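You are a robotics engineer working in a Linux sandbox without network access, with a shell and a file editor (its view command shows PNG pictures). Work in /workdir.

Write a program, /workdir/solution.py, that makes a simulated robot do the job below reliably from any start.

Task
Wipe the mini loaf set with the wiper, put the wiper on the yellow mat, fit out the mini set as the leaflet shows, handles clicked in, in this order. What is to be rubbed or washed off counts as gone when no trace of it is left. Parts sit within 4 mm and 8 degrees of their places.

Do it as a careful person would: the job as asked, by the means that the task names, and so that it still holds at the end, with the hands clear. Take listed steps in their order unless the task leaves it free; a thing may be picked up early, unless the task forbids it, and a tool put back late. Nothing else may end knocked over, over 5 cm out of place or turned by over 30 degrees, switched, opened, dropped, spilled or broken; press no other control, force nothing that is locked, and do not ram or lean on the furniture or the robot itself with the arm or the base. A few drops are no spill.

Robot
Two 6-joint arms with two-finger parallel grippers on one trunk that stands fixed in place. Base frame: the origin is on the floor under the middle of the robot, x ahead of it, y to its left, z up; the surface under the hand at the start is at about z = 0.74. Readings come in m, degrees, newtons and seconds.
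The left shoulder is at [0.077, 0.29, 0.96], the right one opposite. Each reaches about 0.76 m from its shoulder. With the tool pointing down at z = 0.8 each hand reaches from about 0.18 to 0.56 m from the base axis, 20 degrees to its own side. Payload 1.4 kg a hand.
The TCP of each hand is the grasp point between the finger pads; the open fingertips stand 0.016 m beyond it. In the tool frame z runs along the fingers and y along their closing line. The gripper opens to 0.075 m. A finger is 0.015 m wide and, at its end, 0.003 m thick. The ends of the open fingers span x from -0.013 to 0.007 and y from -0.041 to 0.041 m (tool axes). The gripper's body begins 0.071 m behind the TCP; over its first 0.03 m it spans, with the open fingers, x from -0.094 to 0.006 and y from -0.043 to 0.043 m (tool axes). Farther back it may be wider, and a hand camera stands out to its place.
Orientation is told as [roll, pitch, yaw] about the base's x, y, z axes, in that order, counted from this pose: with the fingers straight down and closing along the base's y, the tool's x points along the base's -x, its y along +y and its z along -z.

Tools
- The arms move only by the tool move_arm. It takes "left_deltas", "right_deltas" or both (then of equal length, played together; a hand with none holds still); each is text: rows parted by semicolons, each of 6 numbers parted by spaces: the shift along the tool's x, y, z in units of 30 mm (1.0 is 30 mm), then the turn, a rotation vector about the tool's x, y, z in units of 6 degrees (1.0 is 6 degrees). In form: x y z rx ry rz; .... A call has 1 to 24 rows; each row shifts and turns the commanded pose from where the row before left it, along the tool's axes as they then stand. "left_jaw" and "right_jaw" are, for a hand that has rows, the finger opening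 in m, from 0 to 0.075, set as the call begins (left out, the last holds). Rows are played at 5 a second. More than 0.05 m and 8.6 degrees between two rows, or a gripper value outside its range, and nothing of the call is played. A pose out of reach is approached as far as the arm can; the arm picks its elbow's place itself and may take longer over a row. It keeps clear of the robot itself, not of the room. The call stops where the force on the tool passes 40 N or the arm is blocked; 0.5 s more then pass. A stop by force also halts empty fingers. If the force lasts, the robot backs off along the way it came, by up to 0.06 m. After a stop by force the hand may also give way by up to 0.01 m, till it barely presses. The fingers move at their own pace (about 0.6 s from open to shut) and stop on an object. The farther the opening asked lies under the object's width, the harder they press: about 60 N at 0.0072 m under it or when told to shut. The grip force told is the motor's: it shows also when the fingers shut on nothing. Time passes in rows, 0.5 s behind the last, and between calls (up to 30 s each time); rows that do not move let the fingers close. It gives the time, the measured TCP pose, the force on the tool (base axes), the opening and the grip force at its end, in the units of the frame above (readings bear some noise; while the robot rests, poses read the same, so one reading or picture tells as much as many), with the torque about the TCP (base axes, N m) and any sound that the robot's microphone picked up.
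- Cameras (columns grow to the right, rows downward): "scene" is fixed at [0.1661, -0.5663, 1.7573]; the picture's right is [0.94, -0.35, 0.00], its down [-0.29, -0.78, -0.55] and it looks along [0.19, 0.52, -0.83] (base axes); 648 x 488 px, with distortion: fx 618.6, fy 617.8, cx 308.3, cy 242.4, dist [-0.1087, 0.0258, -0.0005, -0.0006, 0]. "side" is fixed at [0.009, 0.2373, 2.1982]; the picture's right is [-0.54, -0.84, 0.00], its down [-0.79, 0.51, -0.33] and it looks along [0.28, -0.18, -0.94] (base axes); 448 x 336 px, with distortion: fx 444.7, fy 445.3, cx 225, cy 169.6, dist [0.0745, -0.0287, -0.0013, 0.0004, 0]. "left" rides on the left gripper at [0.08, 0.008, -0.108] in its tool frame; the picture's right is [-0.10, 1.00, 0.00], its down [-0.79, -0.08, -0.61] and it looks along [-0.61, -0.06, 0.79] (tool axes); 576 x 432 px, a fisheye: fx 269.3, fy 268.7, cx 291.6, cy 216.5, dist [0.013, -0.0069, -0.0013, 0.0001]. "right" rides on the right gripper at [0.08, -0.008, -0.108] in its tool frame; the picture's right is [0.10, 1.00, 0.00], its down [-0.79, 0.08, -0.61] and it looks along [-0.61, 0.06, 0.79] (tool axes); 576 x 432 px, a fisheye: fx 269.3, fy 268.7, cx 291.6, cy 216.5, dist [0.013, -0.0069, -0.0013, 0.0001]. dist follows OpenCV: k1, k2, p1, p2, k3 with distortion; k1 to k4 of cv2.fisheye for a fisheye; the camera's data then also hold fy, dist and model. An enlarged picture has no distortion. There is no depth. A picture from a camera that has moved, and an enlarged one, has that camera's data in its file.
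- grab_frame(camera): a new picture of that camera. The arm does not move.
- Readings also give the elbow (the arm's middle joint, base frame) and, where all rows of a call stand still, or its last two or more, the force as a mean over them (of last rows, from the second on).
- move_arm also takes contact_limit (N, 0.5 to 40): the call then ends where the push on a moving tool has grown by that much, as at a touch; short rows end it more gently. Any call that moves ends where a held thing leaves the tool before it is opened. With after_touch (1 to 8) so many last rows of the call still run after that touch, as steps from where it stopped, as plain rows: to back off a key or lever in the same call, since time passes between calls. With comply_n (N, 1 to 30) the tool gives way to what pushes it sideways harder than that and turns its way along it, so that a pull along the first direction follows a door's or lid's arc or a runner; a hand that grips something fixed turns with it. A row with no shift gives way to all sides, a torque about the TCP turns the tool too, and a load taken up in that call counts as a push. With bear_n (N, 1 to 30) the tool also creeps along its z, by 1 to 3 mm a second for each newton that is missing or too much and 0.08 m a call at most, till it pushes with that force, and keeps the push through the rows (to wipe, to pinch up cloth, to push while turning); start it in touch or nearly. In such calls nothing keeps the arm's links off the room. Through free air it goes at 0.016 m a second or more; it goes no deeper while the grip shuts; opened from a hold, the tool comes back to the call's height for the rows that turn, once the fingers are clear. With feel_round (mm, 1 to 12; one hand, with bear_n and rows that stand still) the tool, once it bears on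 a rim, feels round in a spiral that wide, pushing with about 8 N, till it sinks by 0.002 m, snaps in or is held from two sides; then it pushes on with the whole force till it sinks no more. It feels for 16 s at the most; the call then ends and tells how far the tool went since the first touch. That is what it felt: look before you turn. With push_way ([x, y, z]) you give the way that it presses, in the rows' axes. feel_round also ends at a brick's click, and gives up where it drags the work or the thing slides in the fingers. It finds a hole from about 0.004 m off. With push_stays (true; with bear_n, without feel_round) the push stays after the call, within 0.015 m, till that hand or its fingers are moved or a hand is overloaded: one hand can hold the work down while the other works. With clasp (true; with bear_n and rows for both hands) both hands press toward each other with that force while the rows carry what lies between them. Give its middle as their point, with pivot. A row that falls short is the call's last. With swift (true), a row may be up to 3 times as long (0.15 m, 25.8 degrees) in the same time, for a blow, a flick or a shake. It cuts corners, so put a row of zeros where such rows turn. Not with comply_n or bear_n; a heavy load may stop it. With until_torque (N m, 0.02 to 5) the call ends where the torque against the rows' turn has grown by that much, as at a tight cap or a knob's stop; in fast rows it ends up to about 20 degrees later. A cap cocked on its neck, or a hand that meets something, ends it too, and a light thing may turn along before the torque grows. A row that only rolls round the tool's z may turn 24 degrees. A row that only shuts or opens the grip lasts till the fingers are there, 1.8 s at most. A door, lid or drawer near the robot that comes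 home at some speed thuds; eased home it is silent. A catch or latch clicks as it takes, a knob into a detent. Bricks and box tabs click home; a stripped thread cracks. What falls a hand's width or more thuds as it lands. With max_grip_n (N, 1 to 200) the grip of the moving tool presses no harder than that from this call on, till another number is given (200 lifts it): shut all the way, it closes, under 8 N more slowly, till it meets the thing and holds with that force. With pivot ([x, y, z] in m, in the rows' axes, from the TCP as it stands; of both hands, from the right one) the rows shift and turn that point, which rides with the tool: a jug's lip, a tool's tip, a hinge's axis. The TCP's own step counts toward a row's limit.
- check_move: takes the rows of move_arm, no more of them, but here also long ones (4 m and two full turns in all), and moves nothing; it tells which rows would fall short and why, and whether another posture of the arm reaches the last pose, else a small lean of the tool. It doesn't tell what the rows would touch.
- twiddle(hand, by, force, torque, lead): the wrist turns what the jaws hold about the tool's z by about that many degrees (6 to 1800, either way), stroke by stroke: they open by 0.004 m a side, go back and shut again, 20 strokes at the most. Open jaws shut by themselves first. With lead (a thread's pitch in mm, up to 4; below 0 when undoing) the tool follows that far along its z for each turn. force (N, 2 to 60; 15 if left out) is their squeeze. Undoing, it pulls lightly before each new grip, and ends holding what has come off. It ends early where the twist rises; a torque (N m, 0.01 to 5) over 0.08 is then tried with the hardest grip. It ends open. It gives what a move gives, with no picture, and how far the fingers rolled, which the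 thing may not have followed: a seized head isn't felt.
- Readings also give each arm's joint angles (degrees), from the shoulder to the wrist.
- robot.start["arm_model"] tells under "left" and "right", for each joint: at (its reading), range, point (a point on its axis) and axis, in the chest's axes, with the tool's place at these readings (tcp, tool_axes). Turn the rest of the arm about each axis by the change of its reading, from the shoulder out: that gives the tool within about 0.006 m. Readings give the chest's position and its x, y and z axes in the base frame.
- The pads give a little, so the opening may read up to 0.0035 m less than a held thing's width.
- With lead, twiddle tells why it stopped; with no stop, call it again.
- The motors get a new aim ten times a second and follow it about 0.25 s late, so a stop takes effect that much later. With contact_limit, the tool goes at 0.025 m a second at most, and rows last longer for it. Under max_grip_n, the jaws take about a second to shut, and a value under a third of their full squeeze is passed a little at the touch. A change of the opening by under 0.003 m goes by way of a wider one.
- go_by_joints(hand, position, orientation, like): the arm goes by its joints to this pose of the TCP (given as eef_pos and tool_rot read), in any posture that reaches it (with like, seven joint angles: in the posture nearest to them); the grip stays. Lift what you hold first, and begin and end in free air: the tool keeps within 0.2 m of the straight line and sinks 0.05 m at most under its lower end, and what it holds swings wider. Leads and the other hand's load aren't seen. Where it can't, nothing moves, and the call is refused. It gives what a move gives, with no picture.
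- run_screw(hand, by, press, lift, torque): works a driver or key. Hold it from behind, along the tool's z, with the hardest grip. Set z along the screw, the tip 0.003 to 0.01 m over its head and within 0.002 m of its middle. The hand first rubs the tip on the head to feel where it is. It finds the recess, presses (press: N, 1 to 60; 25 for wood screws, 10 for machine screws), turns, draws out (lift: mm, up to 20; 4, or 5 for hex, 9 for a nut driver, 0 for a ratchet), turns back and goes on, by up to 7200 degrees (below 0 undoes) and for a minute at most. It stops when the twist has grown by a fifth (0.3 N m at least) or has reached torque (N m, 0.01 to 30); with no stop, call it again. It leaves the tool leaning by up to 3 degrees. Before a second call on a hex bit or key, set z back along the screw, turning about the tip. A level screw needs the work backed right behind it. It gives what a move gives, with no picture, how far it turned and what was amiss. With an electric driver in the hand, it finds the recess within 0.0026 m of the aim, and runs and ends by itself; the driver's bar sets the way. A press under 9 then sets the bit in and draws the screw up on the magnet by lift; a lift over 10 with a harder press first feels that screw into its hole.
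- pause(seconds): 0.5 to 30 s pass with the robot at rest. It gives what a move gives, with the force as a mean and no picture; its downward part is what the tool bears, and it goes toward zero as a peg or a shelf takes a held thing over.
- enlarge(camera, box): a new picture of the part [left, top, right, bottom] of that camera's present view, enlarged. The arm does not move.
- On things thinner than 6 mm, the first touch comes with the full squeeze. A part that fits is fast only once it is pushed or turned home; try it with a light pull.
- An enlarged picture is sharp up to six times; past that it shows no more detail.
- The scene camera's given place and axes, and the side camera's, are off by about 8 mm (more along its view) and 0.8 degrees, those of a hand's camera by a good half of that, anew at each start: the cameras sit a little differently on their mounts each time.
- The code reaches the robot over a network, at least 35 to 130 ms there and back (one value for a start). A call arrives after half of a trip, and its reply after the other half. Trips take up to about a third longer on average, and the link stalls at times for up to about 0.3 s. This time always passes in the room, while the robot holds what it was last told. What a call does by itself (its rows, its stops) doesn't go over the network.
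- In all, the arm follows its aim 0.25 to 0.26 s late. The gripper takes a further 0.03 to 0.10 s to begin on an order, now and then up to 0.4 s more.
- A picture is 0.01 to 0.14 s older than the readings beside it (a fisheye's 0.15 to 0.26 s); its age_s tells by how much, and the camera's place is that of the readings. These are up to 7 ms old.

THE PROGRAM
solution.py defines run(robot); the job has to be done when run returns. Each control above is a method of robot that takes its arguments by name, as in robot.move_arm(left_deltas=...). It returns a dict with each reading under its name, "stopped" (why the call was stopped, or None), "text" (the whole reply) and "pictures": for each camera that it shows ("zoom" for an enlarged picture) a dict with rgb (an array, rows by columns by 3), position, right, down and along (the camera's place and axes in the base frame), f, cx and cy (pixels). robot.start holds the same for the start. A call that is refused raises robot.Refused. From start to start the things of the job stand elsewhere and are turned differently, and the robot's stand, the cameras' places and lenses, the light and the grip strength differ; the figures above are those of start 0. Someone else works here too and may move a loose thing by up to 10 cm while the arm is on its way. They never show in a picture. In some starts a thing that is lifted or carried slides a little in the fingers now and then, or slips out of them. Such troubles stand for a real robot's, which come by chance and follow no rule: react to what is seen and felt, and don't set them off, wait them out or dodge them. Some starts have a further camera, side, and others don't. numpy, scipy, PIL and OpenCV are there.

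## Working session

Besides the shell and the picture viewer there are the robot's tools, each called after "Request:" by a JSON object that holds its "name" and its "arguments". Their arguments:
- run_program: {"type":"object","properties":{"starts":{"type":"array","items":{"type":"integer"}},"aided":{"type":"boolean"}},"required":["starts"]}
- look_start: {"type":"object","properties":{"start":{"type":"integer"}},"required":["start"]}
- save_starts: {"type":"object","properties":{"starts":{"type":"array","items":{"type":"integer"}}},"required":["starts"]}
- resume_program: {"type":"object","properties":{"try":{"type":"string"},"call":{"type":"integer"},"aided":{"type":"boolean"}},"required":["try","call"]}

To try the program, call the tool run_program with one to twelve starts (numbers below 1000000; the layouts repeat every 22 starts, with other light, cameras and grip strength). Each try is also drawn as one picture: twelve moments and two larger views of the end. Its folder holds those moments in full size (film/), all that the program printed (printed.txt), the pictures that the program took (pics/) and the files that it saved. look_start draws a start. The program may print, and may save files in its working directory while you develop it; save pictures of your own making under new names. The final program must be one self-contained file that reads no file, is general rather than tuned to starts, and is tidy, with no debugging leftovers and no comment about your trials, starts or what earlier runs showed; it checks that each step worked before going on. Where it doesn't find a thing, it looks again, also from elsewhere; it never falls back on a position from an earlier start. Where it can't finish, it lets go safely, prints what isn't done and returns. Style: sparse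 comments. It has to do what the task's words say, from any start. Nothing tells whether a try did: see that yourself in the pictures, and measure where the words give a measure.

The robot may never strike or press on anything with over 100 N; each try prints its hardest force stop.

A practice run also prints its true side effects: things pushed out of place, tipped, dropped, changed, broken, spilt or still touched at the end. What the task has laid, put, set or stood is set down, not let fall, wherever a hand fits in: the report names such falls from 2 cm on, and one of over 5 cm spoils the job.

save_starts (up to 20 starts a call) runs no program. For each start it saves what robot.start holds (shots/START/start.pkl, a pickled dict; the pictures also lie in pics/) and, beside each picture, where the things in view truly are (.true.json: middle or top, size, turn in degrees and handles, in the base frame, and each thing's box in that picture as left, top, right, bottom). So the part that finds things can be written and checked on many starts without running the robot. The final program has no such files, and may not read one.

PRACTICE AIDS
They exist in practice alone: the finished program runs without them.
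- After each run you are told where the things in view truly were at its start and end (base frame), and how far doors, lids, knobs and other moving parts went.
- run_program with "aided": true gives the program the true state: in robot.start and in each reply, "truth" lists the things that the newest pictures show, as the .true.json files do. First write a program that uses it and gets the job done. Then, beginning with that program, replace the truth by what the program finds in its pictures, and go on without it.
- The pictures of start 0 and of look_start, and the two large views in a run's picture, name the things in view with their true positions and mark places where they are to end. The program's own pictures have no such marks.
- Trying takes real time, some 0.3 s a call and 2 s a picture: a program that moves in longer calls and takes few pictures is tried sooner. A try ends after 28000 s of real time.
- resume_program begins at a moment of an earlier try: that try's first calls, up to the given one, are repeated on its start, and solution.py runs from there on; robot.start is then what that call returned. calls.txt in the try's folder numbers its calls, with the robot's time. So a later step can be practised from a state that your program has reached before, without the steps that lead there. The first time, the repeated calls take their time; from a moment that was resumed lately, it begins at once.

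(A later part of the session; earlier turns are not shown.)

```bash
cd /workdir && cat src/g_cell.py src/i_wipe.py
```

```text
# ---------------------------------------------------------------- looking

BENCH = np.array([0.24, 0.78, -0.48, 0.56])


class Astray(Exception):
    """A thing is not where it was thought to be."""

    def __init__(self, thing):
        self.thing = thing


class Stuck(Exception):
    """The job cannot go on."""


class Cell:
    """The robot, its cameras and the things that they have shown."""

    def __init__(self, robot):
        self.robot, self.belief, self.things = robot, Belief(), []
        self.left, self.right = self.arms = [Arm(robot, name, self.belief) for name in ('left', 'right')]
        self.fixed = [FixedCamera(name, robot.start['pictures'][name], self.belief)
                      for name in ('scene', 'side') if name in robot.start['pictures']]
        self.set, self.rack, self.cloth, self.mat = Thing(SET), Thing(RACK), Thing(CLOTH), None
        self.floors, self.dividers, self.lids = ([Thing(kind) for _ in range(3)] for kind in (FLOOR, DIVIDER, LID))
        self.handles = [Thing(HANDLE), Thing(HANDLE)]
        self.seats, self.bounds, self.before = {}, None, None

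    def known(self, *but):
        return [thing for thing in self.things if thing.place is not None and thing not in but]

    def room(self, *but):
        return Room([thing for thing in self.known(*but) if not isinstance(thing.holder, Arm)])

    def put(self, thing, place, cov, holder=None):
        thing.place, thing.holder = place, holder
        self.belief.renew(thing, cov)
        for arm in self.arms:
            arm.held = thing if holder is arm else None if arm.held is thing else arm.held
        if thing not in self.things:
            self.things.append(thing)

    def lose(self, thing):
        self.put(thing, None, ON_TABLE)
        thing.done = thing.clicked = False

    def doubt(self, thing, cov):
        self.belief.loosen(thing.slots, cov)

    def picture(self, eye, points=None):
        """A new picture; with points in the base frame, an enlarged one round them."""
        reply = None
        if not all(arm.rested for arm in self.arms):
            rest = self.robot.pause(seconds=0.5)
            for arm in self.arms:
                arm.read(rest)
                arm.rested = True
        if points is not None:
            P = apply(inv(eye.camera), points)
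            uv = eye.lens.project(P[eye.lens.in_sight(P)])
            if len(uv):
                size = np.array([eye.lens.w, eye.lens.h])
                half = np.clip(np.ptp(uv, axis=0).max() / 2 + 12, 40, 160)
                middle = np.clip((uv.min(0) + uv.max(0)) / 2, half, size - half)
                reply = self.robot.enlarge(camera=eye.name, box=[int(v) for v in (*middle - half, *middle + half)])
        reply = reply or self.robot.grab_frame(camera=eye.name)
        view = View(reply['pictures'].get('zoom') or reply['pictures'][eye.name])
        view.eye, view.camera, view.cover = eye, eye.camera, eye.faces()
        return view

    def cover(self, camera, *but):
        back = inv(camera)
        return np.concatenate([NO_FACES] + [apply(back @ other.pose, other.shape.faces) for other in self.known(*but)])

    def see(self, view, thing):
        """Fits a thing to a picture and learns from it; None where it doesn't show as expected."""
        eye, cover, shape = view.eye, self.cover(view.eye.camera, thing), thing.shape

        def fitter(prior, cov):
            fit = locate(view, shape, prior, cov, cover)
            good = fit.score > thing.kind.least and fit.count > 24 and fit.off < 6
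            note_fit(self, view, thing, shape, prior, fit, cover, good)  # dev
            return fit if good else None

        noise = spread(0.5, 0.2) if view.fisheye else spread(0.2, 0.1)
        parts = {eye, thing, thing.holder or thing}
        return self.belief.measure(lambda: inv(eye.camera) @ thing.pose, parts, noise, fitter)

    def see_fingers(self, view):
        arm = view.eye

        def fitter(prior, cov):
            fit = locate(view, finger_shape(arm.width), prior, cov)
            note('fingers', arm.name, 'score %.2f off %.1f' % (fit.score, fit.off), mmdeg(inv(prior) @ fit.T))  # dev
            return fit if fit.score > 0.5 else None

        view.cover = NO_FACES
        self.belief.measure(lambda: inv(arm.eye), [arm], spread(0.3, 0.15), fitter)
        view.cover = arm.faces()

    def look(self, arm, thing, *others):
        """Learns from a wide picture of the set and the things, then from a close one of the first."""
        view = self.picture(arm)
        for other in (self.set, *others):
            self.see(view, other)
        wide = self.see(view, thing)
        return bool(self.see(self.picture(arm, thing.points()), thing) or wide)

    def search(self, view, lost, area):
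        """Looks for lost things of one kind on the table, and enters those that a close picture bears out."""
        eye, kind, shape = view.eye, lost[0].kind, lost[0].shape
        taken = [box for thing in self.known() for box in apply(thing.pose, thing.shape.corners())]
        rough, level = (carried(cov, inv(kind.rest)) for cov in (spread([4, 4, 2], [1, 1, 2.5]), spread([15, 15, 0.3], [0.1, 0.1, 3])))

        def judge(picture, T):
            fit = locate(picture, shape, inv(eye.camera) @ T, rough, self.cover(eye.camera), tries=2)
            T = eye.camera @ fit.T @ inv(kind.rest)
            return (2 * fit.score + fit.tab) / 3 * (fit.count > 40), flat(*T[:2, 3], yaw_of(T)) @ kind.rest

        def free(T):
            return Room(self.known(self.mat), 0).clearance(apply(T @ inv(kind.rest), [[0, 0, 0.003]])) > 10

        found = sightings(view, eye.camera, shape, flat(0, 0) @ kind.rest, area, kind.yaws, taken, 3 + 3 * len(lost))
        ranked = sorted((judge(view, T) for T in found if free(T)), key=lambda pair: -pair[0])
        for score, T in ranked:
            if lost and score > kind.least - 0.1 and free(T):
                close = view if kind is SET else self.picture(eye, apply(T, shape.P))
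                turns = (T, T @ HALF_TURN) if kind is LID else (T,)
                score, T = max((judge(close, pose) for pose in turns), key=lambda pair: pair[0])
                note('search', eye.name, kind.name, '%.2f' % score, T[:2, 3] * 1000, '%.0f' % yaw_of(T))  # dev
                if score > kind.least + 0.05:
                    self.put(lost[0], T, level)
                    if self.see(close, lost[0]):
                        lost = lost[1:]
                    else:
                        self.lose(lost[0])

    def plan_view(self, view, z, area=BENCH, cell=2 * MM):
        """Points of a level grid, their colours, and which of them the picture has."""
        points = level_grid(area, z, cell)
        return (points, *view.colours(apply(inv(view.eye.camera), points)))

    def search_mat(self, view):
        points, rgb, shown = self.plan_view(view, TABLE + 4 * MM)
        both = ndimage.binary_closing(shown & (yellowish(rgb) | reddish(rgb)), np.ones((5, 5)))
        patch = largest_patch(both, 5000, 9)
        if patch is not None:
            centre, size, yaw = cv2.minAreaRect((points[patch, :2] / MM).astype(np.float32))
            note('mat', view.eye.name, np.round(centre), np.round(size), round(yaw))  # dev
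            if min(size) > 150 and max(size) < 260:
                self.mat = Thing(Kind('mat', block_shape(size[0] / 2, size[1] / 2, 0, 4)))
                self.put(self.mat, flat(*np.multiply(centre, MM), yaw), ON_TABLE)

    def cloth_cells(self, view):
        """Where the picture shows the cloth, as points at about its height."""
        for z in (10, 40):
            points, rgb, shown = self.plan_view(view, TABLE + z * MM)
            patch = largest_patch(shown & reddish(rgb), 350)
            if patch is None:
                return None
            if np.any(np.abs(apply(inv(self.set.pose), points[patch].mean(0))[:2]) > [0.08, 0.15]):
                break
        return points[patch]

    def leads(self, change, point):
        """Spots near a point where a picture has changed most, and the point itself."""
        ground = level_grid(around(point, 0.3), 0.0, 5 * MM)
        ground[..., 2] = np.minimum(self.room().heights(ground), TABLE + 0.045) + 8 * MM
        amount, shown = change.colours(apply(inv(change.camera), ground))
        away, spots = norm(ground[..., :2] - point[:2], axis=-1), []
        weight = ndimage.gaussian_filter(amount * shown * (ground[..., 0] > BENCH[0]), 4) * np.exp(-away / 0.3)
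        while len(spots) < 2 and weight.max() > 0.05:
            spots.append(ground.reshape(-1, 3)[weight.argmax()])
            weight *= norm((ground - spots[-1])[..., :2], axis=-1) > 0.065
        if all(norm((spot - point)[:2]) > 0.04 for spot in spots):
            spots.append(ground.reshape(-1, 3)[away.argmin()])
        return spots

    def weigh(self, views, change, kind, T):
        """Fits a guessed pose to pictures; gives the share of edges met, how new the place looks, and the pose."""
        cov, fits = carried(spread(2.5, 3), frame(kind.shape.P.mean(0))), []
        for view in views * 2:
            fits.append(locate(view, kind.shape, inv(view.camera) @ T, cov, self.cover(view.camera), 2))
            T, cov = view.camera @ fits[-1].T, fits[-1].cov + spread(0.7, 0.3)
        fits, P = fits[len(views):], apply(T, kind.shape.P)
        twin = any(other.kind is kind and norm(other.points().mean(0) - P.mean(0)) < 0.006 for other in self.known())
        score = sum(fit.score * fit.count for fit in fits) / (sum(fit.count for fit in fits) + 15)
        return 0 if twin else score, change.colours(apply(inv(change.camera), P)[None])[0].mean(), T


# ---------------------------------------------------------------- wiping

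TINS = (PITCH, 0.0, -PITCH)
ACROSS = [1, 0, -1, 0, 1, 0, -1]
LANES = [(1, 0), (0, 0), (-1, 0), (-1, 1), (0, 1), *[(1, j) for j in ACROSS], (0, -1), *[(-1, -j) for j in ACROSS], (0, 0)]
CLOTH_OPENING, CLOTH_WIDTH = 0.06, 0.002
SET_PLAY = spread([1.2, 1.2, 0], [0, 0, 0.3])


def blots(rgb):
    """How much darker each cell of a tin's floor is than its surroundings, less the shading along the walls."""
    light = cv2.GaussianBlur(np.log(rgb.astype(np.float32).mean(2) + 10), (0, 0), 1.4)
    for size in ((1, 41), (41, 1)):
        light = light - ndimage.median_filter(light, size, mode='mirror')
    return -light


class Wiper(Hands):

    def strokes(self, arm, tin):
        """Tool poses with the fingertips on the middle, the sides and the corners of a tin's floor, and their cost."""
        yaw, lean, roll, share = grid((-20, -10, 0, 10, 20), np.arange(0, 37, 4), np.arange(-18, 19, 3), (1, 0.88, 0.75))
        room, poses, total = self.room(), {}, 0.0
        for i, j in set(LANES):
            x, y = 60 * i * share, 18 * j * share
            T = self.set.pose @ tips(x, tin + y, TIN_Z + 7, yaw, lean, roll)
            cost = (room.strain(arm, T, 0.003, -3) + 40 * (1 - share) + (yaw / 15) ** 2
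                    + ((lean - 18 - 15 * i) / 10) ** 2 + ((roll - 9 * j) / 8) ** 2)
            best = cost.argmin()
            poses[i, j], total = raised(T[best], -7), total + cost[best]
        return poses, total

    def reaching(self, arm, middle, height):
        """The best pose with the open fingertips at a height and near a point, and its cost."""
        shifts = np.array([0, -12, 12, -24, 24, -38, 38])
        x, y, yaw, lean = grid(shifts, shifts, np.arange(-90, 91, 15), (8, 18, 28, 36, 43, 49))
        T, room = tips(middle[0] / MM + x, middle[1] / MM + y, TABLE / MM + height, yaw, lean), self.room(self.mat)
        cost = sum(room.strain(arm, raised(T, z), CLOTH_OPENING) for z in (6, 60)) / 2
        cost += (yaw / 45) ** 2 + ((lean - 15) / 20) ** 2 + np.hypot(x, y) / 8
        return cost.min(), T[cost.argmin()]

    def find_cloth(self):
        for view, _ in self.lookouts():
            cells = self.cloth_cells(view)
            if cells is not None:
                return cells
        raise Stuck('the wiper is nowhere to be seen')

    def take_cloth(self, arm, cells):
        """Pinches the cloth up by its middle; False where that fails or is too far for this arm."""
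        for _ in range(3):
            cost, pose = self.reaching(arm, cells.mean(0), 4)
            note('pinch', arm.name, cost, cells.mean(0) * 1000, len(cells), pose[:3, 3] * 1000, yaw_of(pose @ HALF_TURN), 180 - tilt_of(pose))  # dev
            if not np.isfinite(cost):
                return False
            self.travel(arm, raised(pose, 75), 0.075)
            view = self.picture(arm)
            self.see(view, self.set)
            near = self.cloth_cells(view)
            note('cloth near', None if near is None else (near.mean(0) * 1000, len(near)), view=view)  # dev
            if near is None:
                return False
            if norm(near.mean(0) - cells.mean(0)) < 0.025:
                arm.line(raised(pose, 10), jaw=CLOTH_OPENING)
                arm.line(raised(pose, -8), step=6, free=False)
                arm.send([arm.command] * 4, 0)
                arm.line(raised(pose, 30), raised(pose, 110))
                note('pinched', arm.width)  # dev
                arm.grip_width, arm.heard = CLOTH_WIDTH, ''
                self.put(self.cloth, np.eye(4), ON_TABLE, arm)
                self.check(arm)
                return True
            cells = near
        return False

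    def lay_cloth(self, arm, shift=(0, 0, 0)):
        """Lays the cloth on the mat, as near to a point shifted from its middle as the arm gets."""
        pose = self.reaching(arm, self.mat.pose[:3, 3] + shift, 16)[1]
        note('lay', arm.name, pose[:3, 3] * 1000, yaw_of(pose @ HALF_TURN), 180 - tilt_of(pose))  # dev
        self.travel(arm, raised(pose, 90))
        arm.line(pose)
        self.check(arm)
        arm.send([arm.command] * 3, CLOTH_OPENING)
        self.lose(self.cloth)
        arm.line(raised(pose, 80), jaw=0.075)

    def move_cloth(self, cells, shift=(0, 0, 0)):
        """Takes the cloth to the mat with the arm that does it best."""
        arm = min(self.arms, key=lambda arm: self.reaching(arm, cells.mean(0), 4)[0] + min(20, self.reaching(arm, self.mat.pose[:3, 3], 16)[0]))
        try:
            if self.take_cloth(arm, cells):
                self.lay_cloth(arm, shift)
        except Astray:
            self.drop(self.cloth)

    def tug(self, arm, goal, mm):
        """Moves step by step; False where the soft arm is held back by so many mm."""
        start = arm.placed(arm.meant)
        for share in np.linspace(0, 1, int(gap(start, goal)[0] / 14) + 2)[1:]:
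            self.check(arm)
            aim = between(start, goal, share)
            arm.line(aim, free=False)
            note('tug', (aim - arm.pose)[:3, 3] * 1000)  # dev
            if (aim - arm.pose)[:3, 3] @ unit((goal - start)[:3, 3]) > mm * MM:
                return False
        return True

    def draw_out(self, arm, middle):
        """Lifts the cloth from a tin. One that has caught would take the set along, so it is pulled free sideways."""
        pulls = [offset(y=120), offset(y=-120), offset(x=-120)]
        arm.line(raised(middle, 8), free=False)
        while not self.tug(arm, raised(middle, 125), 9):
            if not pulls:
                raise Astray(self.cloth)
            low = raised(middle, np.clip((arm.pose - middle)[2, 3] / MM - 6, 5, 62))
            arm.line(low, free=False)
            self.tug(arm, pulls.pop(0) @ low, 22)
            arm.line(low, free=False)

    def scrub(self, arm, tin):
        poses = self.strokes(arm, tin)[0]
        self.travel(arm, raised(poses[0, 0], 115))
        arm.line(raised(poses[0, 0], 4))
        for way in (1, -1):
            self.check(arm)
            goals = [raised(offset(*self.set.pose[:3, :2] @ [12 * i, 14 * j * way]) @ poses[i, j * way], -9) for i, j in LANES]
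            arm.line(*goals, step=14, free=False)
            note('wiped', arm.force, arm.width)  # dev
            self.doubt(self.set, SET_PLAY)
        self.draw_out(arm, poses[0, 0])

    def scrub_all(self, tins):
        """Each tin is scrubbed by the arm that reaches it best; the right one leaves the cloth where the left gets it."""
        arms = {tin: min(self.arms, key=lambda arm: self.strokes(arm, tin)[1]) for tin in tins}
        note('wipers', [arm.name for arm in arms.values()])  # dev
        handover = (-0.025, 0.04, 0) if self.mat.pose[1, 3] < -0.24 else (0, 0, 0)
        for _ in range(8):
            arm, cells = self.right if self.right in arms.values() else self.left, self.find_cloth()
            if self.reaching(arm, cells.mean(0), 4)[0] > 14 and self.share_on_mat(cells) < 0.5:
                self.move_cloth(cells, handover)
                continue
            try:
                if self.take_cloth(arm, cells):
                    for tin in [tin for tin in arms if arms[tin] is arm]:
                        self.scrub(arm, tin)
                        del arms[tin]
                    self.lay_cloth(arm, handover if arms else (0, 0, 0))
                elif arm is self.left:
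                    self.move_cloth(self.find_cloth(), handover)
            except Astray:
                self.drop(self.cloth)
                checkpoint(self, 'cloth astray')  # dev
            if not arms:
                return
        raise Stuck('the wiper cannot be held')

    def share_on_mat(self, cells):
        return (np.abs(apply(inv(self.mat.pose), cells)[:, :2]) < self.mat.shape.halves[0, :2]).all(1).mean()

    def stow_cloth(self):
        for needed in (0.92, 0.92, 0.8, 0.7, 0.6):
            cells = self.find_cloth()
            note('on mat', self.share_on_mat(cells), cells.mean(0) * 1000, len(cells))  # dev
            if self.share_on_mat(cells) > needed:
                return
            self.move_cloth(cells)
        raise Stuck('the wiper does not stay on the mat')

    def stained(self, tin):
        def floor(inset, cell):
            area = np.array([inset - TIN_X, TIN_X - inset, tin + inset - TIN_Y, tin + TIN_Y - inset])
            return apply(self.set.pose, level_grid(area * MM, TIN_Z * MM, cell * MM))

        for arm in self.overlooks(floor(1, 10.7).reshape(-1, 3), 2):
            view = self.picture(arm)
            self.see_fingers(view)
            self.see(view, self.set)
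            view = self.picture(arm, floor(0, 5).reshape(-1, 3))
            self.see(view, self.set)
            dark = blots(view.colours(apply(inv(arm.camera), floor(5, 0.5)))[0])
            cv2.imwrite('tin%03d_%d.png' % (DEV['calls'], tin), view.colours(apply(inv(arm.camera), floor(-5, 0.5)))[0][::-1, :, ::-1])  # dev
            note('stain', tin, '%.3f' % dark.max(), (dark > 0.02).sum(), (dark > 0.03).sum())  # dev
            if (dark > 0.03).sum() < 25:
                return False
        return True

    def wipe(self):
        dirty = TINS
        for _ in range(3):
            self.scrub_all(dirty)
            if not any(self.see(view, self.set) for view, _ in self.lookouts(self.set.pose[:3, 3])):
                raise Stuck('the loaf set has left its place')
            self.stow_cloth()
            dirty = [tin for tin in dirty if self.stained(tin)]
            if not dirty:
                return
        print('Dark traces still show in %d of the tins after three wipes.' % len(dirty))
```

```bash
cd /workdir && cat src/h_hands.py
```

```text
# ---------------------------------------------------------------- moving things

STILL = np.eye(4)[None]
LIFT = offset(z=np.array([0, 22, 50]))
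SLANTS = offset(z=9) @ offset(R=turn('y', np.array([0, -3, 3, -6, 6]))) @ offset(z=-9)
PARKING = {side: tool([0.16, 0.525 * side, 0.98], 66 * side, 5) for side in (-1, 1)}
UP = np.array([0.0, 0.0, 1.0])


class Place:
    """Poses for a thing in a holder's frame, the shifts on the way there, the slants at which it may be put there,
    how deep in mm it sinks into a slot or socket, and by how many degrees it may lean in it."""

    def __init__(self, holder, poses, steps=LIFT, slants=STILL, depth=0.0, play=4):
        self.holder, self.poses, self.steps, self.slants, self.depth, self.play = holder, poses, steps, slants, depth, play

    @property
    def origin(self):
        return np.eye(4) if self.holder is None else self.holder.pose

    def holds(self, thing):
        if thing.place is None or isinstance(thing.holder, Arm):
            return False
        misses = (gap(self.origin @ pose @ offset(z=12), thing.pose @ offset(z=12)) for pose in self.poses)
        return any(mm < 3.6 and deg < self.play for mm, deg in misses)


class Route:
    """An arm and a grip that take a thing, slanted as given, to a pose of a place."""

    def __init__(self, cost, thing, arm=None, grips=None, grip=None, start=None, place=None, pose=None, end=None):
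        self.cost, self.thing, self.arm, self.grips, self.grip = cost, thing, arm, grips, grip
        self.start, self.place, self.pose, self.end = start, place, pose, end
        self.source = thing.stance

    def at(self, x=0.0, y=0.0, z=0.0):
        """The tool's pose with the thing shifted by so many mm from its place."""
        return self.place.origin @ offset(x, y, z) @ self.pose @ self.end @ inv(self.thing.place)

    def miss(self):
        """The thing's shift from its place in mm."""
        return (inv(self.place.origin) @ self.thing.pose - self.pose)[:3, 3] / MM

    def engaged(self):
        """Whether a lid is on its rim or a handle in its sockets already."""
        return self.place.holder is not None and np.all(np.abs(self.miss()) < [150 if self.thing.kind is LID else 4, 4, 4])


class Hands(Cell):

    def travel(self, arm, goal, jaw=None):
        """Goes by the joints, with the shoulder raised as far as what lies between asks for."""
        if not arm.held and jaw is None:
            jaw = arm.width
        if goal is not PARKING[arm.side]:
            self.park(*(other for other in self.arms if other is not arm))
        room, (centres, radii) = self.room(), hand_balls(max(arm.width, jaw or 0))
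        if arm.held:
            load = apply(arm.held.place, np.r_[arm.held.shape.P[::4], arm.held.shape.corners().reshape(-1, 3)])
            centres, radii = np.r_[centres, load], np.r_[radii, np.zeros(len(load))]
        a, b, t = arm.meant, arm.angles(goal)[0], np.linspace(0, 1, 41)[:, None]
        ways = []
        for lift in np.radians([0, 3, 6, 10, 15, 22]):
            wait = min(0.12, lift)
            way = a + (b - a) * np.clip((t - wait) / (1 - 2 * wait), 0, 1)
            way[:, 1:2] -= lift * np.minimum(1, np.minimum(t, 1 - t) / 0.2)
            poses = arm.placed(way)
            clear = room.clearance(apply(poses, centres), radii)
            need = np.min([clear[i] + 0.25 * norm(poses[:, :3, 3] - poses[i, :3, 3], axis=1) / MM for i in (0, -1)], 0)
            ways.append((min(0, (clear - np.minimum(need, 22) + 2).min()), way, poses))
            if ways[-1][0] == 0:
                break
        _, way, poses = max(ways, key=lambda found: found[0])
        note('travel', arm.name, 'lifts', [round(float(w[0])) for w in ways], goal[:3, 3] * 1000)  # dev
        rows = np.cumsum([0] + [max(*np.divide(gap(A, B), (36, 7.2)), 1e-6) for A, B in zip(poses, poses[1:])])
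        share = np.linspace(0, 1, int(rows[-1] * 1.1) + 3)[1:]
        share -= 0.08 / np.pi * np.sin(2 * np.pi * share)
        path = np.transpose([np.interp(share * rows[-1], rows, joint) for joint in way.T])
        if arm.adrift and room.clearance(apply(arm.pose, centres), radii) > 20:
            arm.regain()
        for _ in range(3):
            if arm.play(path, jaw=jaw):
                break
            self.check(arm)
            path = path[norm(path - arm.q, axis=1).argmin():]
        self.check(arm)

    def park(self, *arms):
        for arm in arms:
            if not arm.parked:
                self.travel(arm, PARKING[arm.side])
                arm.parked = True

    def check(self, arm):
        """Raises Astray where the fingers have nothing between them any more."""
        if arm.held and (arm.width < 0.4 * arm.grip_width or 'left the tool' in arm.heard):
            note('SLIPPED', arm.held.name, arm.width, arm.held.pose[:3, 3] * 1000)  # dev
            raise Astray(arm.held)

    def overlooks(self, points, count, *own):
        """Brings a hand's camera over points, which may be a thing's own, each time to another spot; yields its arm."""
        points, room = points[np.linspace(0, len(points) - 1, 24).astype(int)], self.room()
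        x, y, z = grid((-150, -110, -75, -40, 0), (-70, -35, 0, 35, 70), (150, 185, 220))
        spots, costs, poses = points.mean(0) + np.c_[x, y, z] * MM, [], []
        turns = tips(0, 0, 0, *grid(np.arange(-90, 91, 18), (-5, 3, 12, 22, 32)))[:, :3, :3]
        for arm in self.arms:
            T = frame(spots[:, None], turns) @ frame(-arm.eye[:3, 3])
            cost = room.strain(arm, T, 0.075, 10) + 1.5 * np.abs(arm.angles(T)[0] - arm.meant).max(-1) + arm.parked
            fine = np.isfinite(cost)
            P = apply(inv(T[fine] @ arm.eye), points)
            behind = hidden(P.reshape(-1, 3), apply(inv(arm.eye), gripper_faces(0.075))).reshape(P.shape[:2])
            cost[fine] += 60 * (behind | ~arm.lens.in_sight(P, 12)).mean(1)
            costs.append(cost)
            poses.append(T)
        blocked = np.array([hidden(points - spot, self.cover(frame(spot), *own)).mean() for spot in spots])
        costs = np.array(costs) + (60 * blocked + ((x + 50) / 60) ** 2 + (y / 45) ** 2)[:, None]
        for _ in range(count):
            a, s, t = np.unravel_index(costs.argmin(), costs.shape)
            if not np.isfinite(costs.min()):
                return
            note('overlook', self.arms[a].name, '%.1f' % costs.min(), x[s], y[s], z[s], round(yaw_of(poses[a][s, t] @ HALF_TURN)))  # dev
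            self.travel(self.arms[a], poses[a][s, t], 0.075)
            yield self.arms[a]
            costs[:, norm(spots[:, :2] - spots[s, :2], axis=1) < 0.068] += 30

    def lookouts(self, near=None):
        """Pictures from one place after the other, each with the area worth searching."""
        self.park(*self.arms)
        for camera in self.fixed:
            yield self.picture(camera), BENCH
        spots = np.transpose(grid((0.38, 0.58), (-0.32, -0.1, 0.12, 0.34)))
        for x, y in sorted(spots, key=lambda spot: 0 if near is None else norm(spot - near[:2])):
            arm = self.left if y > 0 else self.right
            self.travel(arm, tool([0.16 + 0.6 * x, y, 0.9], -20 * arm.side * (abs(y) < 0.2), 50 * x - 19), 0.075)
            view = self.picture(arm)
            if self.set.place is not None:
                self.see(view, self.set)
            yield view, around((x, y), 0.2)

    def find(self, things, near=None):
        for view, area in self.lookouts(near):
            for kind in dict.fromkeys(thing.kind for thing in things):
                lost = [thing for thing in things if thing.kind is kind and thing.place is None]
                if lost and (kind is SET or self.set.place is not None):
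                    self.search(view, lost, area)
            if self.mat is None and self.set.place is not None:
                self.search_mat(view)
            if self.mat and all(thing.place is not None for thing in things):
                return True
        return False

    def free_seats(self, kind):
        return [seat for seat in self.seats[kind] if not any(seat.holds(thing) for thing in self.known() if thing.kind is kind)]

    def drop(self, thing):
        """Gives a thing up for lost, and takes the hand that held it away."""
        arm = thing.holder
        self.lose(thing)
        if isinstance(arm, Arm):
            arm.line(arm.pose, free=False, jaw=arm.grip_width + 0.02)
            arm.line(backed(arm.pose, 60))

    def scene(self):
        self.park(*self.arms)
        view = self.picture(self.fixed[0])
        self.see(view, self.set)
        view.camera = view.eye.camera
        return view

    def trace(self, thing, last):
        """Poses that a thing may have come to from its last one, the likeliest first."""
        kind, change, found = thing.kind, changes(self.before, self.scene()), []
        for spot in self.leads(change, apply(last, kind.shape.P.mean(0))):
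            views = []
            for arm in self.overlooks(level_grid(around(spot, 0.05), spot[2], 0.02).reshape(-1, 3), 3):
                views.append(self.picture(arm))
                self.see(views[-1], self.set)
                views[-1].camera = arm.camera
            keep_case(self, thing, last, spot, change, views)  # dev
            guesses = [(0.2 * (seat.depth > 0), seat.origin @ seat.poses[0]) for seat in self.free_seats(kind)] + [(0, last)]
            guesses = [(favour, T) for favour, T in guesses if norm((T[:3, 3] - spot)[:2]) < 0.1]
            for favour, T in guesses + [(0, T) for T in landings(views, change, kind, last, spot, self.room())]:
                score, new, T = self.weigh(views, change, kind, T)
                note('trace', spot * 1000, '%.2f %.2f %.1f' % (score, new, favour), mmdeg(inv(flat(0, 0)) @ T).round(1))  # dev
                if score > kind.least - 0.1:
                    found.append((score + 0.4 * new + favour, T))
        return [T for _, T in sorted(found, key=lambda pair: -pair[0])]

    def recover(self, thing):
        """Finds a thing again that has slipped, has been moved or has missed its place."""
        last = thing.pose
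        self.drop(thing)
        seats = self.free_seats(thing.kind)
        for T in self.trace(thing, last)[:3]:
            self.put(thing, T, carried(spread(1.5, 1.5), frame(thing.shape.P.mean(0))))
            if any(self.look(arm, thing) for arm in self.overlooks(thing.points(), 2, thing)):
                break
            self.lose(thing)
        if thing.place is None and not self.find([thing], last[:3, 3]):
            raise Stuck('a %s is nowhere to be seen' % thing.name)
        thing.traced = True
        for seat in seats:
            if seat.holds(thing):
                self.put(thing, inv(seat.origin) @ thing.pose, spread(0.7, 0.7), seat.holder)
        note('RECOVERED', thing.name, thing.holder and thing.holder.name, mmdeg(inv(flat(0, 0)) @ thing.pose))  # dev

    def toil(self, arm, thing, place, room):
        """The cost of each grip at each pose of a place, and the slant that goes with it."""
        ways, costs = place.origin @ place.steps @ (place.poses[:, None] @ place.slants)[:, :, None], []
        for grips in thing.kind.grips:
            poses = ways @ grips.poses[:, None, None, None]
            if thing.kind is HANDLE:
                poses = np.concatenate([poses, backed(poses[..., :1, :, :], np.array([[20], [45]]))], -3)
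            costs.append(room.strain(arm, poses, grips.opening).max(-1) + grips.cost[:, None, None] / 2)
        cost = np.concatenate(costs) + (np.degrees(np.arccos(place.slants[:, 2, 2])) / 3) ** 2
        return cost.min(-1), cost.argmin(-1)

    def plan(self, thing, goal, stands=()):
        """The best route to the goal, or the first of two that lead there by way of a stand."""
        room, grips = self.room(thing), [(grips, pose) for grips in thing.kind.grips for pose in grips.poses]
        here = Place(None, thing.stance[None], LIFT, SLANTS if thing.slotted else STILL)
        out, into = ([self.toil(arm, thing, place, room) for arm in self.arms] for place in (here, goal))
        take, bring = (np.array([cost.min(1) for cost, _ in ends]) for ends in (out, into))
        best = Route(np.inf, thing)
        for place in (goal, *stands):
            there = into if place is goal else [self.toil(arm, thing, place, room) for arm in self.arms]
            costs = np.array([cost for cost, _ in there])
            total = take[..., None] + costs
            if place is not goal:
                detour = norm((place.origin @ place.poses - thing.pose)[:, :2, 3], axis=1)
                total += 6 + (bring[..., None] + costs).min((0, 1)) + detour
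            if total.size and total.min() < best.cost:
                a, g, p = np.unravel_index(total.argmin(), total.shape)
                best = Route(total.min(), thing, self.arms[a], *grips[g], here.slants[out[a][1][g, 0]],
                             place, place.poses[p], place.slants[there[a][1][g, p]])
            if not np.isfinite(take).any():
                break
        return best

    def on_bench(self, thing, poses):
        """Whether a thing at these poses keeps to the ground that the job's things took up at the start."""
        P = apply(poses, thing.shape.corners().reshape(-1, 3))
        return (P[..., :2] @ self.bounds[:, :2].T + self.bounds[:, 2]).max((1, 2)) < 0.02

    def stands(self, thing):
        """Places where a thing can be put down to be gripped anew."""
        kind = thing.kind
        seats = self.free_seats(kind) if kind in (DIVIDER, HANDLE) else []
        if kind is DIVIDER or seats and thing.holder:
            return seats
        xs, turns = ((0.33, 0.36, 0.39), 90) if kind is HANDLE else (np.arange(0.3, 0.62, 0.03), 22.5)
        poses = flat(*grid(xs, np.arange(-0.2, 0.5, 0.045), np.arange(-180, 180, turns))) @ kind.rest
        poses = poses[self.on_bench(thing, poses)]
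        poses = poses[Room(self.known(thing), 0).clearance(apply(poses, thing.shape.P[::3])) > 14]
        return [Place(None, poses, LIFT[::2])] + seats

    def grasp(self, route):
        """Closes the fingers on a thing; False where it stands so differently that the route has to be planned anew."""
        arm, thing, grips = route.arm, route.thing, route.grips
        self.travel(arm, backed(thing.stance @ route.start @ route.grip, 45), grips.opening)
        if thing.holder is None:
            self.doubt(thing, carried(spread([4, 4, 0.4], [0.5, 0.5, 2]), frame(R=thing.pose[:3, :3].T)))
        if not self.look(arm, thing, *{thing.holder} - {None, self.set}) and not thing.traced:
            raise Astray(thing)
        if np.any(np.greater(gap(route.source, thing.stance), (14, 8))):
            return False
        route.source, thing.traced = thing.stance, False
        pose = thing.stance @ route.start @ route.grip
        arm.reach(backed(pose, 20), 3)
        arm.reach(pose, 1.8)
        note('grip at', mmdeg(inv(pose) @ arm.pose), arm.force)  # dev
        if grips.sink:
            arm.line(backed(pose, -grips.sink), free=False)
        arm.jaws(0, max_grip_n=grips.newtons)
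        note('shut', thing.name, arm.width, mmdeg(inv(pose) @ arm.pose))  # dev
        if not max(0.4 * grips.width, grips.width - 0.01) < arm.width < grips.width + 0.003:
            arm.jaws(grips.opening)
            arm.line(backed(pose, 50))
            raise Astray(thing)
        # the pads square the thing up; it keeps only its shift and turn in their plane
        slip, seated = untwist(inv(arm.pose) @ thing.pose @ route.grip) * [1, 0, 1, 0, 1, 0], thing.holder is not None
        self.put(thing, twist(slip) @ inv(route.grip), spread(0.1, 0.1), arm)
        self.doubt_grip(thing, 1)
        arm.grip_width, arm.heard = grips.width, ''
        if seated and thing.kind is HANDLE:
            # leaning legs would jam in their holes
            route.source = upright(route.source @ offset(z=7)) @ offset(z=-7)
            arm.line(route.source @ inv(thing.place), step=6, free=False)
        return True

    def carry(self, route, goal):
        """Lifts the thing, takes it to a pose of the tool and looks how it sits in the fingers there."""
        arm = route.arm
        start = arm.placed(arm.meant)
        for z, step in ((22, 8), (50, 15)):
            arm.line(raised(start, z), step=step)
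            self.check(arm)
        self.travel(arm, goal)
        self.look_held(arm)

    def doubt_grip(self, thing, mm):
        """Allows for sliding and turning between the pads, and for rolling where the thing is round."""
        self.doubt(thing, carried(spread([mm, 0.15, mm], [0.3, 1.3 * mm, 0.3]), inv(thing.place) @ offset(z=10)))
        if thing.kind is HANDLE:
            self.doubt(thing, carried(spread(0, [1.3 * mm, 0, 0]), offset(z=BAR_Z)))

    def look_held(self, arm):
        for mm in (1, 6):
            self.doubt_grip(arm.held, mm)
            seen = self.look(arm, arm.held)
            self.check(arm)
            if seen:
                return

    def release(self, route, cov):
        """Lets the thing go at its place and draws the hand up."""
        arm = route.arm
        arm.line(arm.pose, step=8, free=False)
        arm.jaws(route.grips.opening)
        self.put(route.thing, route.pose, cov, route.place.holder)
        arm.line(backed(arm.pose, 20), backed(arm.pose, 48), step=12)

    def inspect(self, arm, thing):
        """Looks at a thing that was put down; what lies in a tin shows only from above."""
        if (thing.holder is not self.set or thing.kind in (LID, HANDLE)) and self.look(arm, thing):
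            return
        if not any(self.look(other, thing) for other in self.overlooks(thing.points(), 2, thing)):
            raise Astray(thing)

    def drag(self, lid, newtons):
        """Draws a lid within reach, with two fingertips pressed on its top; False where there is no way."""
        room, opening, shares = self.room(lid), 0.05, (0, 0.33, 0.67, 1)
        x, yaw, lean = grid((-20, 10, 35, 60), np.arange(-180, 180, 15), (20, 30, 38, 45))
        touches = tips(x, 0, 9.4 + 6 * np.sin(np.radians(lean)), yaw, lean)
        touches = touches[(np.abs(apply(touches, [[0, 0.03, 0.016], [0, -0.03, 0.016]])[..., 0]) < 0.075).all(1)]
        dx, dy, spin = grid(np.arange(-300, 0, 30), np.arange(-90, 91, 30), (-30, 0, 30))
        ways = offset(np.outer(dx, shares), np.outer(dy, shares)) @ upright(lid.pose) @ offset(R=turn('z', np.outer(spin, shares)))
        clear = Room(self.known(lid), 0).clearance(apply(ways, lid.shape.P[::3]))
        fine = (clear[:, 1:] > np.minimum(clear[:, :1], 12) - 1).all(1) & self.on_bench(lid, ways[:, -1])
        if not fine.any():
            return False
        ways, effort, found = ways[fine], (np.hypot(dx, dy) / 60 + np.abs(spin) / 30)[fine], []
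        for arm in self.arms:
            after = self.toil(arm, lid, Place(None, ways[:, -1], LIFT[::2]), room)[0].min(0)
            cost = room.strain(arm, ways @ touches[:, None, None], opening).max(-1) + 3 * after + effort
            cost += norm(touches[:, :2, 3], axis=1)[:, None] / 0.04
            t, w = np.unravel_index(cost.argmin(), cost.shape)
            found.append((cost[t, w], arm, touches[t], ways[w]))
        cost, arm, touch, way = min(found, key=lambda entry: entry[0])
        note('DRAG', arm.name, cost, apply(touch, [0, 0, 0.016]) * 1000, 180 - tilt_of(touch), way[0, :2, 3] * 1000, way[-1, :2, 3] * 1000, yaw_of(way[0]), yaw_of(way[-1]))  # dev
        if not np.isfinite(cost):
            return False
        self.travel(arm, raised(way[0] @ touch, 45), opening)
        self.doubt(lid, spread([4, 4, 0], [0, 0, 2]))
        if not self.look(arm, lid):
            raise Astray(lid)
        if gap(way[0], lid.pose)[0] < 12:
            arm.line(raised(way[0] @ touch, 4), step=12)
            for share in (0.3, 1):
                arm.line(way[0] @ touch, step=4, free=False, force=-share * newtons * UP)
            note('drag press', arm.force, (arm.pose - way[0] @ touch)[:3, 3] * 1000)  # dev
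            start, pull = arm.pose, unit(way[-1, :3, 3] - way[0, :3, 3])
            arm.line(*way[1:] @ touch, step=10, free=False, force=newtons * (0.3 * pull - UP))
            note('dragged', arm.force, (arm.pose - way[-1] @ touch)[:3, 3] * 1000)  # dev
            moved = arm.pose @ inv(start) @ way[0]
            self.put(lid, flat(*moved[:2, 3], yaw_of(moved)), spread([8, 8, 0.3], [0.1, 0.1, 5]))
            arm.line(arm.pose, free=False)
            arm.line(raised(arm.pose, 60))
            self.inspect(arm, lid)
        return True
```

```bash
cd /workdir && cat src/j_job.py src/k_run.py
```

```text
# ---------------------------------------------------------------- fitting out

FLOOR_Z, LID_Z, NOSE = TIN_Z + 6, 50.0, 84.5
RACK_DEPTH, SLOT_DEPTH, SOCKET_DEPTH = 14.0, 17.8, 22.0
CREEP = 0.7  # the fingertips creep outward as they press down
IN_SET = spread([1.2, 1.2, 0.7], [0.8, 0.8, 1.2])
IN_SLOT = {DIVIDER: spread([0.8, 0.8, 0.4], [0.4, 4, 1.2]), HANDLE: spread([0.7, 0.7, 0.3], [4, 0.3, 1])}


def both_ways(T):
    return np.array([T, T @ HALF_TURN])


def rises(*mm):
    return offset(z=np.array(mm))


class Job(Wiper):

    def survey(self):
        things = [self.set, *self.floors, self.rack, *self.lids]
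        self.rack.shape = loaded_rack_shape()
        if not self.find(things):
            missing = {thing.name for thing in things if thing.place is None} or {'mat'}
            raise Stuck('not found: ' + ', '.join(missing))
        # what a far camera has shown is only a first idea
        for thing in things:
            self.doubt(thing, spread([12, 12, 0], [0, 0, 2.5]) if thing is self.set else spread([4, 4, 0], [0, 0, 1]))
        for floor in self.floors:
            if Room([self.mat], 0).clearance(floor.points()) < 6:
                self.doubt(floor, spread([1, 1, 2], [2.5, 1.5, 0]))
        for arm in self.arms:
            middle = self.set.pose[1, 3] / 2
            for x, y, z, yaw, lean, jaw in ((0.4, 0.12, 0.92, -15, 10, 0.075), (0.48, 0.04, 0.88, -80, 25, 0.03)):
                self.travel(arm, tool([x, middle + y * arm.side, z], yaw * arm.side, lean), jaw)
                view = self.picture(arm)
                self.see_fingers(view)
                for thing in things:
                    if view.in_sight(apply(inv(arm.camera), thing.points())).mean() > 0.4:
                        self.see(view, thing)
        self.rack.shape = RACK.shape
        for thing, place in zip(self.dividers + self.handles, np.r_[SLOTS, HOLES]):
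            self.put(thing, place, IN_SLOT[thing.kind], self.rack)
        corners = [apply(thing.pose, thing.shape.corners()).reshape(-1, 3) for thing in (self.mat, *things[1:])]
        self.bounds = ConvexHull(np.concatenate(corners)[:, :2]).equations

    def lower(self, route, *heights, x=0.0, y=0.0):
        for z in heights:
            route.arm.line(route.at(x, y, z), step=9)
            note('lower', route.thing.name, z, route.miss(), route.arm.force)  # dev
            self.check(route.arm)

    def press(self, route, z, x=0.0, y=0.0, newtons=0.0):
        """Aims below what the thing may meet, and tells how high it stays."""
        route.arm.line(route.at(x, y, z), step=5, free=False, force=-newtons * UP)
        note('press', route.thing.name, z, newtons, route.miss(), route.arm.force)  # dev
        self.check(route.arm)
        return route.miss()[2]

    def enter(self, route):
        """Brings a divider into its slot or a handle into its sockets, trying round the place until it goes in."""
        arm, thing, depth = route.arm, route.thing, route.place.depth
        shifts = [(0, 0), (0, 0), (1.6, 0), (-1.6, 0), (0, 2), (0, -2), (3, 0), (-3, 0)]
        self.carry(route, route.at(z=depth + (35 if thing.kind is DIVIDER else 25)))
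        for x, y in shifts:
            if thing.kind is DIVIDER:
                self.lower(route, depth + 15, x=x, y=y)
            arm.reach(route.at(x, y, depth + 8), 1.5, 2)
            self.check(arm)
            self.doubt_grip(thing, 0.7)
            view = self.picture(arm, np.r_[thing.points(), thing.points() - 0.014 * UP])
            self.see(view, thing)
            self.see(view, route.place.holder)
            self.lower(route, depth + 4, depth + 1.5, x=x, y=y)
            if self.press(route, depth - 12, x, y) < depth - 5:
                self.press(route, -2, x / 2, y / 2)
                return True
        return False

    def set_down(self, route):
        """Puts a thing on the table, into a tin, a slot or the rack; False where it is still held."""
        if route.place.depth:
            if not self.enter(route):
                return False
        else:
            self.carry(route, route.at(z=62 if route.place.holder else 25))
            self.lower(route, *(25, 8) if route.place.holder else (6,), x=-CREEP)
            self.press(route, -4, -CREEP)
        kind = route.thing.kind
        self.release(route, IN_SLOT[kind] if route.place.depth else IN_SET if route.place.holder else carried(ON_TABLE, inv(kind.rest)))
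        return True

    def put_back(self, route):
        place = Place(None, route.source[None])
        for seat in self.free_seats(route.thing.kind):
            if gap(seat.origin @ seat.poses[0], route.source)[0] < 8:
                place = seat
        route.place, route.end = place, route.start
        route.pose = min(place.poses, key=lambda pose: gap(place.origin @ pose, route.source)[1])
        if not self.set_down(route):
            self.release(route, IN_SLOT[route.thing.kind])

    def slide_lid(self, route):
        """Hooks the lid's nose, which has no lips, over the rim from one side, and pushes the lid home from there."""
        arm, lid = route.arm, route.thing

        def nose(x, y, z, dip=2.0, roll=0.0):
            slant = turn('x', roll) @ turn('y', dip)
            return route.place.origin @ route.pose @ offset(x, y, z, slant) @ offset(-NOSE) @ inv(lid.place)

        def nose_at():
            self.check(arm)
            note('nose', mmdeg(inv(route.place.origin @ route.pose) @ lid.pose @ offset(NOSE)), arm.force)  # dev
            return apply(inv(route.place.origin @ route.pose) @ lid.pose, [NOSE * MM, 0, 0]) / MM

        def hook(x, side):
            arm.line(nose(x, 3.5 * side, 22, roll=-5 * side))
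            arm.reach(nose(x, 3.5 * side, 14, roll=-5 * side), 2)
            nose_at()  # dev
            arm.line(nose(x, 3.5 * side, 0, roll=-5 * side), step=4, free=False)
            nose_at()  # dev
            arm.line(nose(x, -6 * side, -1, roll=-5 * side), nose(x, -4 * side, -4), nose(x, 0, -5), step=3, free=False)
            self.look_held(arm)
            if abs(nose_at()[2]) < 3.5:
                arm.line(nose(-55, 0, -5, 1.5), nose(-40, 0, -4, 1), step=6, free=False)
                if nose_at()[0] > -52:
                    return True
            arm.line(nose(x - 8, 0, 0), nose(x - 8, 0, 18), step=6, free=False)
            self.look_held(arm)
            return False

        if not route.engaged():
            self.carry(route, nose(-74, 0, 24))
            if not any(hook(x, side) for x, side in ((-74, 1), (-74, -1), (-76, 1), (-71, -1), (-72, 1))):
                return False
        ahead = nose_at()[0]
        way = [nose(x, 0, z, dip) for x, z, dip in ((-20, -3, 0.5), (30, -2, 0)) if x > ahead]
        arm.line(*way, nose(NOSE + 8, 0, 0, 0), step=10, free=False)
        for beyond in (16, 26):
            if nose_at()[0] < NOSE - 1.5:
                arm.line(nose(NOSE + beyond, 0, 0, 0), step=6, free=False)
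        route.pose = route.pose @ offset(min(nose_at()[0] - NOSE + 1.5, 0))
        self.release(route, IN_SET)
        self.doubt(self.set, SET_PLAY)
        return True

    def click_handle(self, route):
        arm = route.arm
        if not route.engaged() and not self.enter(route):
            return False
        for newtons in (3, 6, 9, 13, 18, 24):
            if 'snap' in arm.heard or self.press(route, -2, newtons=newtons) < -12:
                break
        if 'snap' not in arm.heard and route.miss()[2] < -12:
            arm.line(arm.pose, free=False)
            return False
        self.release(route, IN_SET)
        # one that stays put under the hardest push without a sound had clicked in before
        route.thing.clicked = arm.heard.rfind('snap') >= arm.heard.rfind('pop')
        return True

    def choose(self, things, goal):
        routes = [self.plan(thing, goal) for thing in things]
        route = min(routes, key=lambda route: route.cost)
        if route.cost > 6 and not (route.arm and route.engaged()):
            routes = [self.plan(thing, goal, self.stands(thing)) for thing in things]
            route = min(routes, key=lambda route: route.cost)
        note_route(route, routes, goal)  # dev
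        return route

    def fit(self, things, goal, insert):
        """Brings one of the things to the goal and sees to it that it sits there."""
        self.before = self.scene()
        for attempt in range(14):
            things = [thing for thing in things if not thing.done]
            for thing in things:
                if goal.holds(thing) and (thing.clicked or thing.kind is not HANDLE):
                    note('SITS', thing.name, min((mmdeg(inv(goal.origin @ T) @ thing.pose) for T in goal.poses), key=norm))  # dev
                    thing.done = True
                    return
            try:
                route = self.choose(things, goal)
                if route.cost > 14 and route.thing.kind is LID:
                    if self.drag(min(things, key=lambda lid: lid.pose[0, 3]), min(9 + 4 * attempt, 20)):
                        continue
                if not route.arm:
                    break
                if self.grasp(route):
                    self.route = route; checkpoint(self, 'grasped')  # dev
                    things = [route.thing]
                    if not (insert if route.place is goal else self.set_down)(route):
                        self.put_back(route)
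                    self.inspect(route.arm, route.thing)
            except Astray as astray:
                self.recover(astray.thing)
        raise Stuck('a %s does not go to its place' % things[0].name)

    def fit_all(self, things, goals, spare, insert):
        self.seats[things[0].kind] = goals + spare
        for goal in goals:
            if not any(thing.done and goal.holds(thing) for thing in things):
                self.fit(things, goal, insert)

    def fit_floors(self):
        tilts = np.array([0, -3, 3, -6, 6])
        slants = offset(z=70 * np.sin(np.radians(np.abs(tilts))), R=turn('y', tilts))
        tins = [Place(self.set, both_ways(offset(0, tin, TIN_Z)), rises(0, 25, 62), slants) for tin in TINS]
        self.fit_all(self.floors, tins, [], self.set_down)

    def fit_dividers(self):
        floors = sorted((floor.place for floor in self.floors), key=lambda T: -T[1, 3])
        slots = [Place(self.set, both_ways(flat(*T[:2, 3], yaw_of(T), FLOOR_Z * MM)), rises(0, 22, 53), SLANTS, SLOT_DEPTH, 10)
                 for T in floors]
        rack = [Place(self.rack, both_ways(T), LIFT, SLANTS, RACK_DEPTH, 10) for T in SLOTS]
        self.fit_all(self.dividers, slots, rack, self.set_down)

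    def fit_lids(self):
        way = offset(np.array([0, 0, -85, -154]), 0, np.array([48, 0, 0, 25]))
        self.fit_all(self.lids, [Place(self.set, offset(0, tin, LID_Z)[None], way) for tin in TINS], [], self.slide_lid)

    def fit_handles(self):
        ends = [Place(self.set, both_ways(offset(0, y, SOCKET_Z - SOCKET_DEPTH)), rises(0, 22, 48), depth=SOCKET_DEPTH)
                for y in (SOCKET_Y, -SOCKET_Y)]
        rack = [Place(self.rack, both_ways(T), depth=RACK_DEPTH, play=10) for T in HOLES]
        self.fit_all(self.handles, ends, rack, self.click_handle)

    def review(self):
        """Looks at what shows of the finished work, and mends what has come out of place."""
        shown = sorted(self.lids + self.handles, key=lambda thing: thing.pose[1, 3])
        for unseen in (shown[:3], shown[3:]):
            for thing in unseen:
                self.doubt(thing, IN_SET)
            for arm in self.overlooks(np.concatenate([thing.points() for thing in unseen]), 2, *unseen):
                view = self.picture(arm)
                self.see(view, self.set)
                unseen = [thing for thing in unseen if not self.see(view, thing)]
                if not unseen:
                    break
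            for thing in unseen:
                self.recover(thing)
        for thing in shown:
            thing.done = any(seat.holder is self.set and seat.holds(thing) for seat in self.seats[thing.kind])
        note('REVIEW', [thing.done for thing in self.lids + self.handles])  # dev
        self.fit_lids()
        self.fit_handles()
        self.stow_cloth()

    def withdraw(self):
        for arm in self.arms:
            if arm.held:
                arm.jaws(0.075)
                self.drop(arm.held)
        self.park(*self.arms)


def run(robot):
    job = Job(robot)
    steps = [('finding the things', job.survey), ('wiping, and the wiper on the mat', job.wipe),
             ('the false floors', job.fit_floors), ('the dividers', job.fit_dividers), ('the lids', job.fit_lids),
             ('the handles', job.fit_handles), ('the last check', job.review)]
    try:
        while steps:
            steps[0][1]()
            steps.pop(0)
    except (Stuck, robot.Refused) as reason:
        print('Stopped: %s. Not done: %s.' % (reason, '; '.join(name for name, _ in steps)))
    job.withdraw()
```

```bash
cd /workdir && cat mont.py | head -30; ls runs/033_start68 runs/033_start68/film | head -50
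```

```text
import sys,cv2,numpy as np
def mont(files,out,cols=2,scale=1.0,gamma=1.0,label=True):
    ims=[]
    for f in files:
        im=cv2.imread(f) if isinstance(f,str) else f
        if scale!=1: im=cv2.resize(im,None,fx=scale,fy=scale,interpolation=cv2.INTER_AREA if scale<1 else cv2.INTER_CUBIC)
        if gamma!=1: im=(255*(im/255.)**gamma).astype(np.uint8)
        if label and isinstance(f,str): cv2.putText(im,f.split('/')[-1][:-4],(5,18),0,0.6,(0,255,255),2)
        ims.append(im)
    h=max(i.shape[0] for i in ims); w=max(i.shape[1] for i in ims)
    ims=[cv2.copyMakeBorder(i,0,h-i.shape[0],0,w-i.shape[1],0) for i in ims]
    while len(ims)%cols: ims.append(ims[0]*0)
    cv2.imwrite(out,np.vstack([np.hstack(ims[r:r+cols]) for r in range(0,len(ims),cols)]))
if __name__=='__main__':
    mont(sys.argv[5:],sys.argv[1],int(sys.argv[2]),float(sys.argv[3]),float(sys.argv[4]))
runs/033_start68:
calls.txt
ck135.pkl
ck147.pkl
ck175.pkl
ck203.pkl
ck220.pkl
ck231.pkl
ck262.pkl
ck28.pkl
ck295.pkl
ck332.pkl
ck353.pkl
ck364.pkl
ck386.pkl
ck418.pkl
ck440.pkl
ck486.pkl
ck508.pkl
ck522.pkl
ck556.pkl
ck577.pkl
ck587.pkl
ck588.pkl
film
film.png
log.txt
moves.pkl
pics
printed.txt
solution.py
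tin127_98.png
tin131_0.png
tin135_-98.png
v006_1.jpg
v007_2.jpg
v008_3.jpg
v009_4.jpg
v010_5.jpg
v011_6.jpg
v012_7.jpg
v015_8.jpg
v018_10.jpg
v018_11.jpg
v018_12.jpg
v018_13.jpg
v018_14.jpg
v018_15.jpg
v018_16.jpg
v018_9.jpg
```

```bash
cd /workdir && F=""; for s in 68 69 70 71 72 73 74 75 76 77 78 79; do F="$F runs/033_start$s/film/$(ls runs/033_start$s/film | tail -1)"; done; echo $F | cut -c1-200; ./py mont.py tmp/m33.png 4 0.7 1.0 $F; ./py mont.py tmp/t33.png 6 1.0 1.0 $(ls runs/033_start*/tin*.png)
```

```text
runs/033_start68/film/11_1017s.png runs/033_start69/film/11_1033s.png runs/033_start70/film/11_1080s.png runs/033_start71/film/11_1027s.png runs/033_start72/film/11_1009s.png runs/033_start73/film/11_
```

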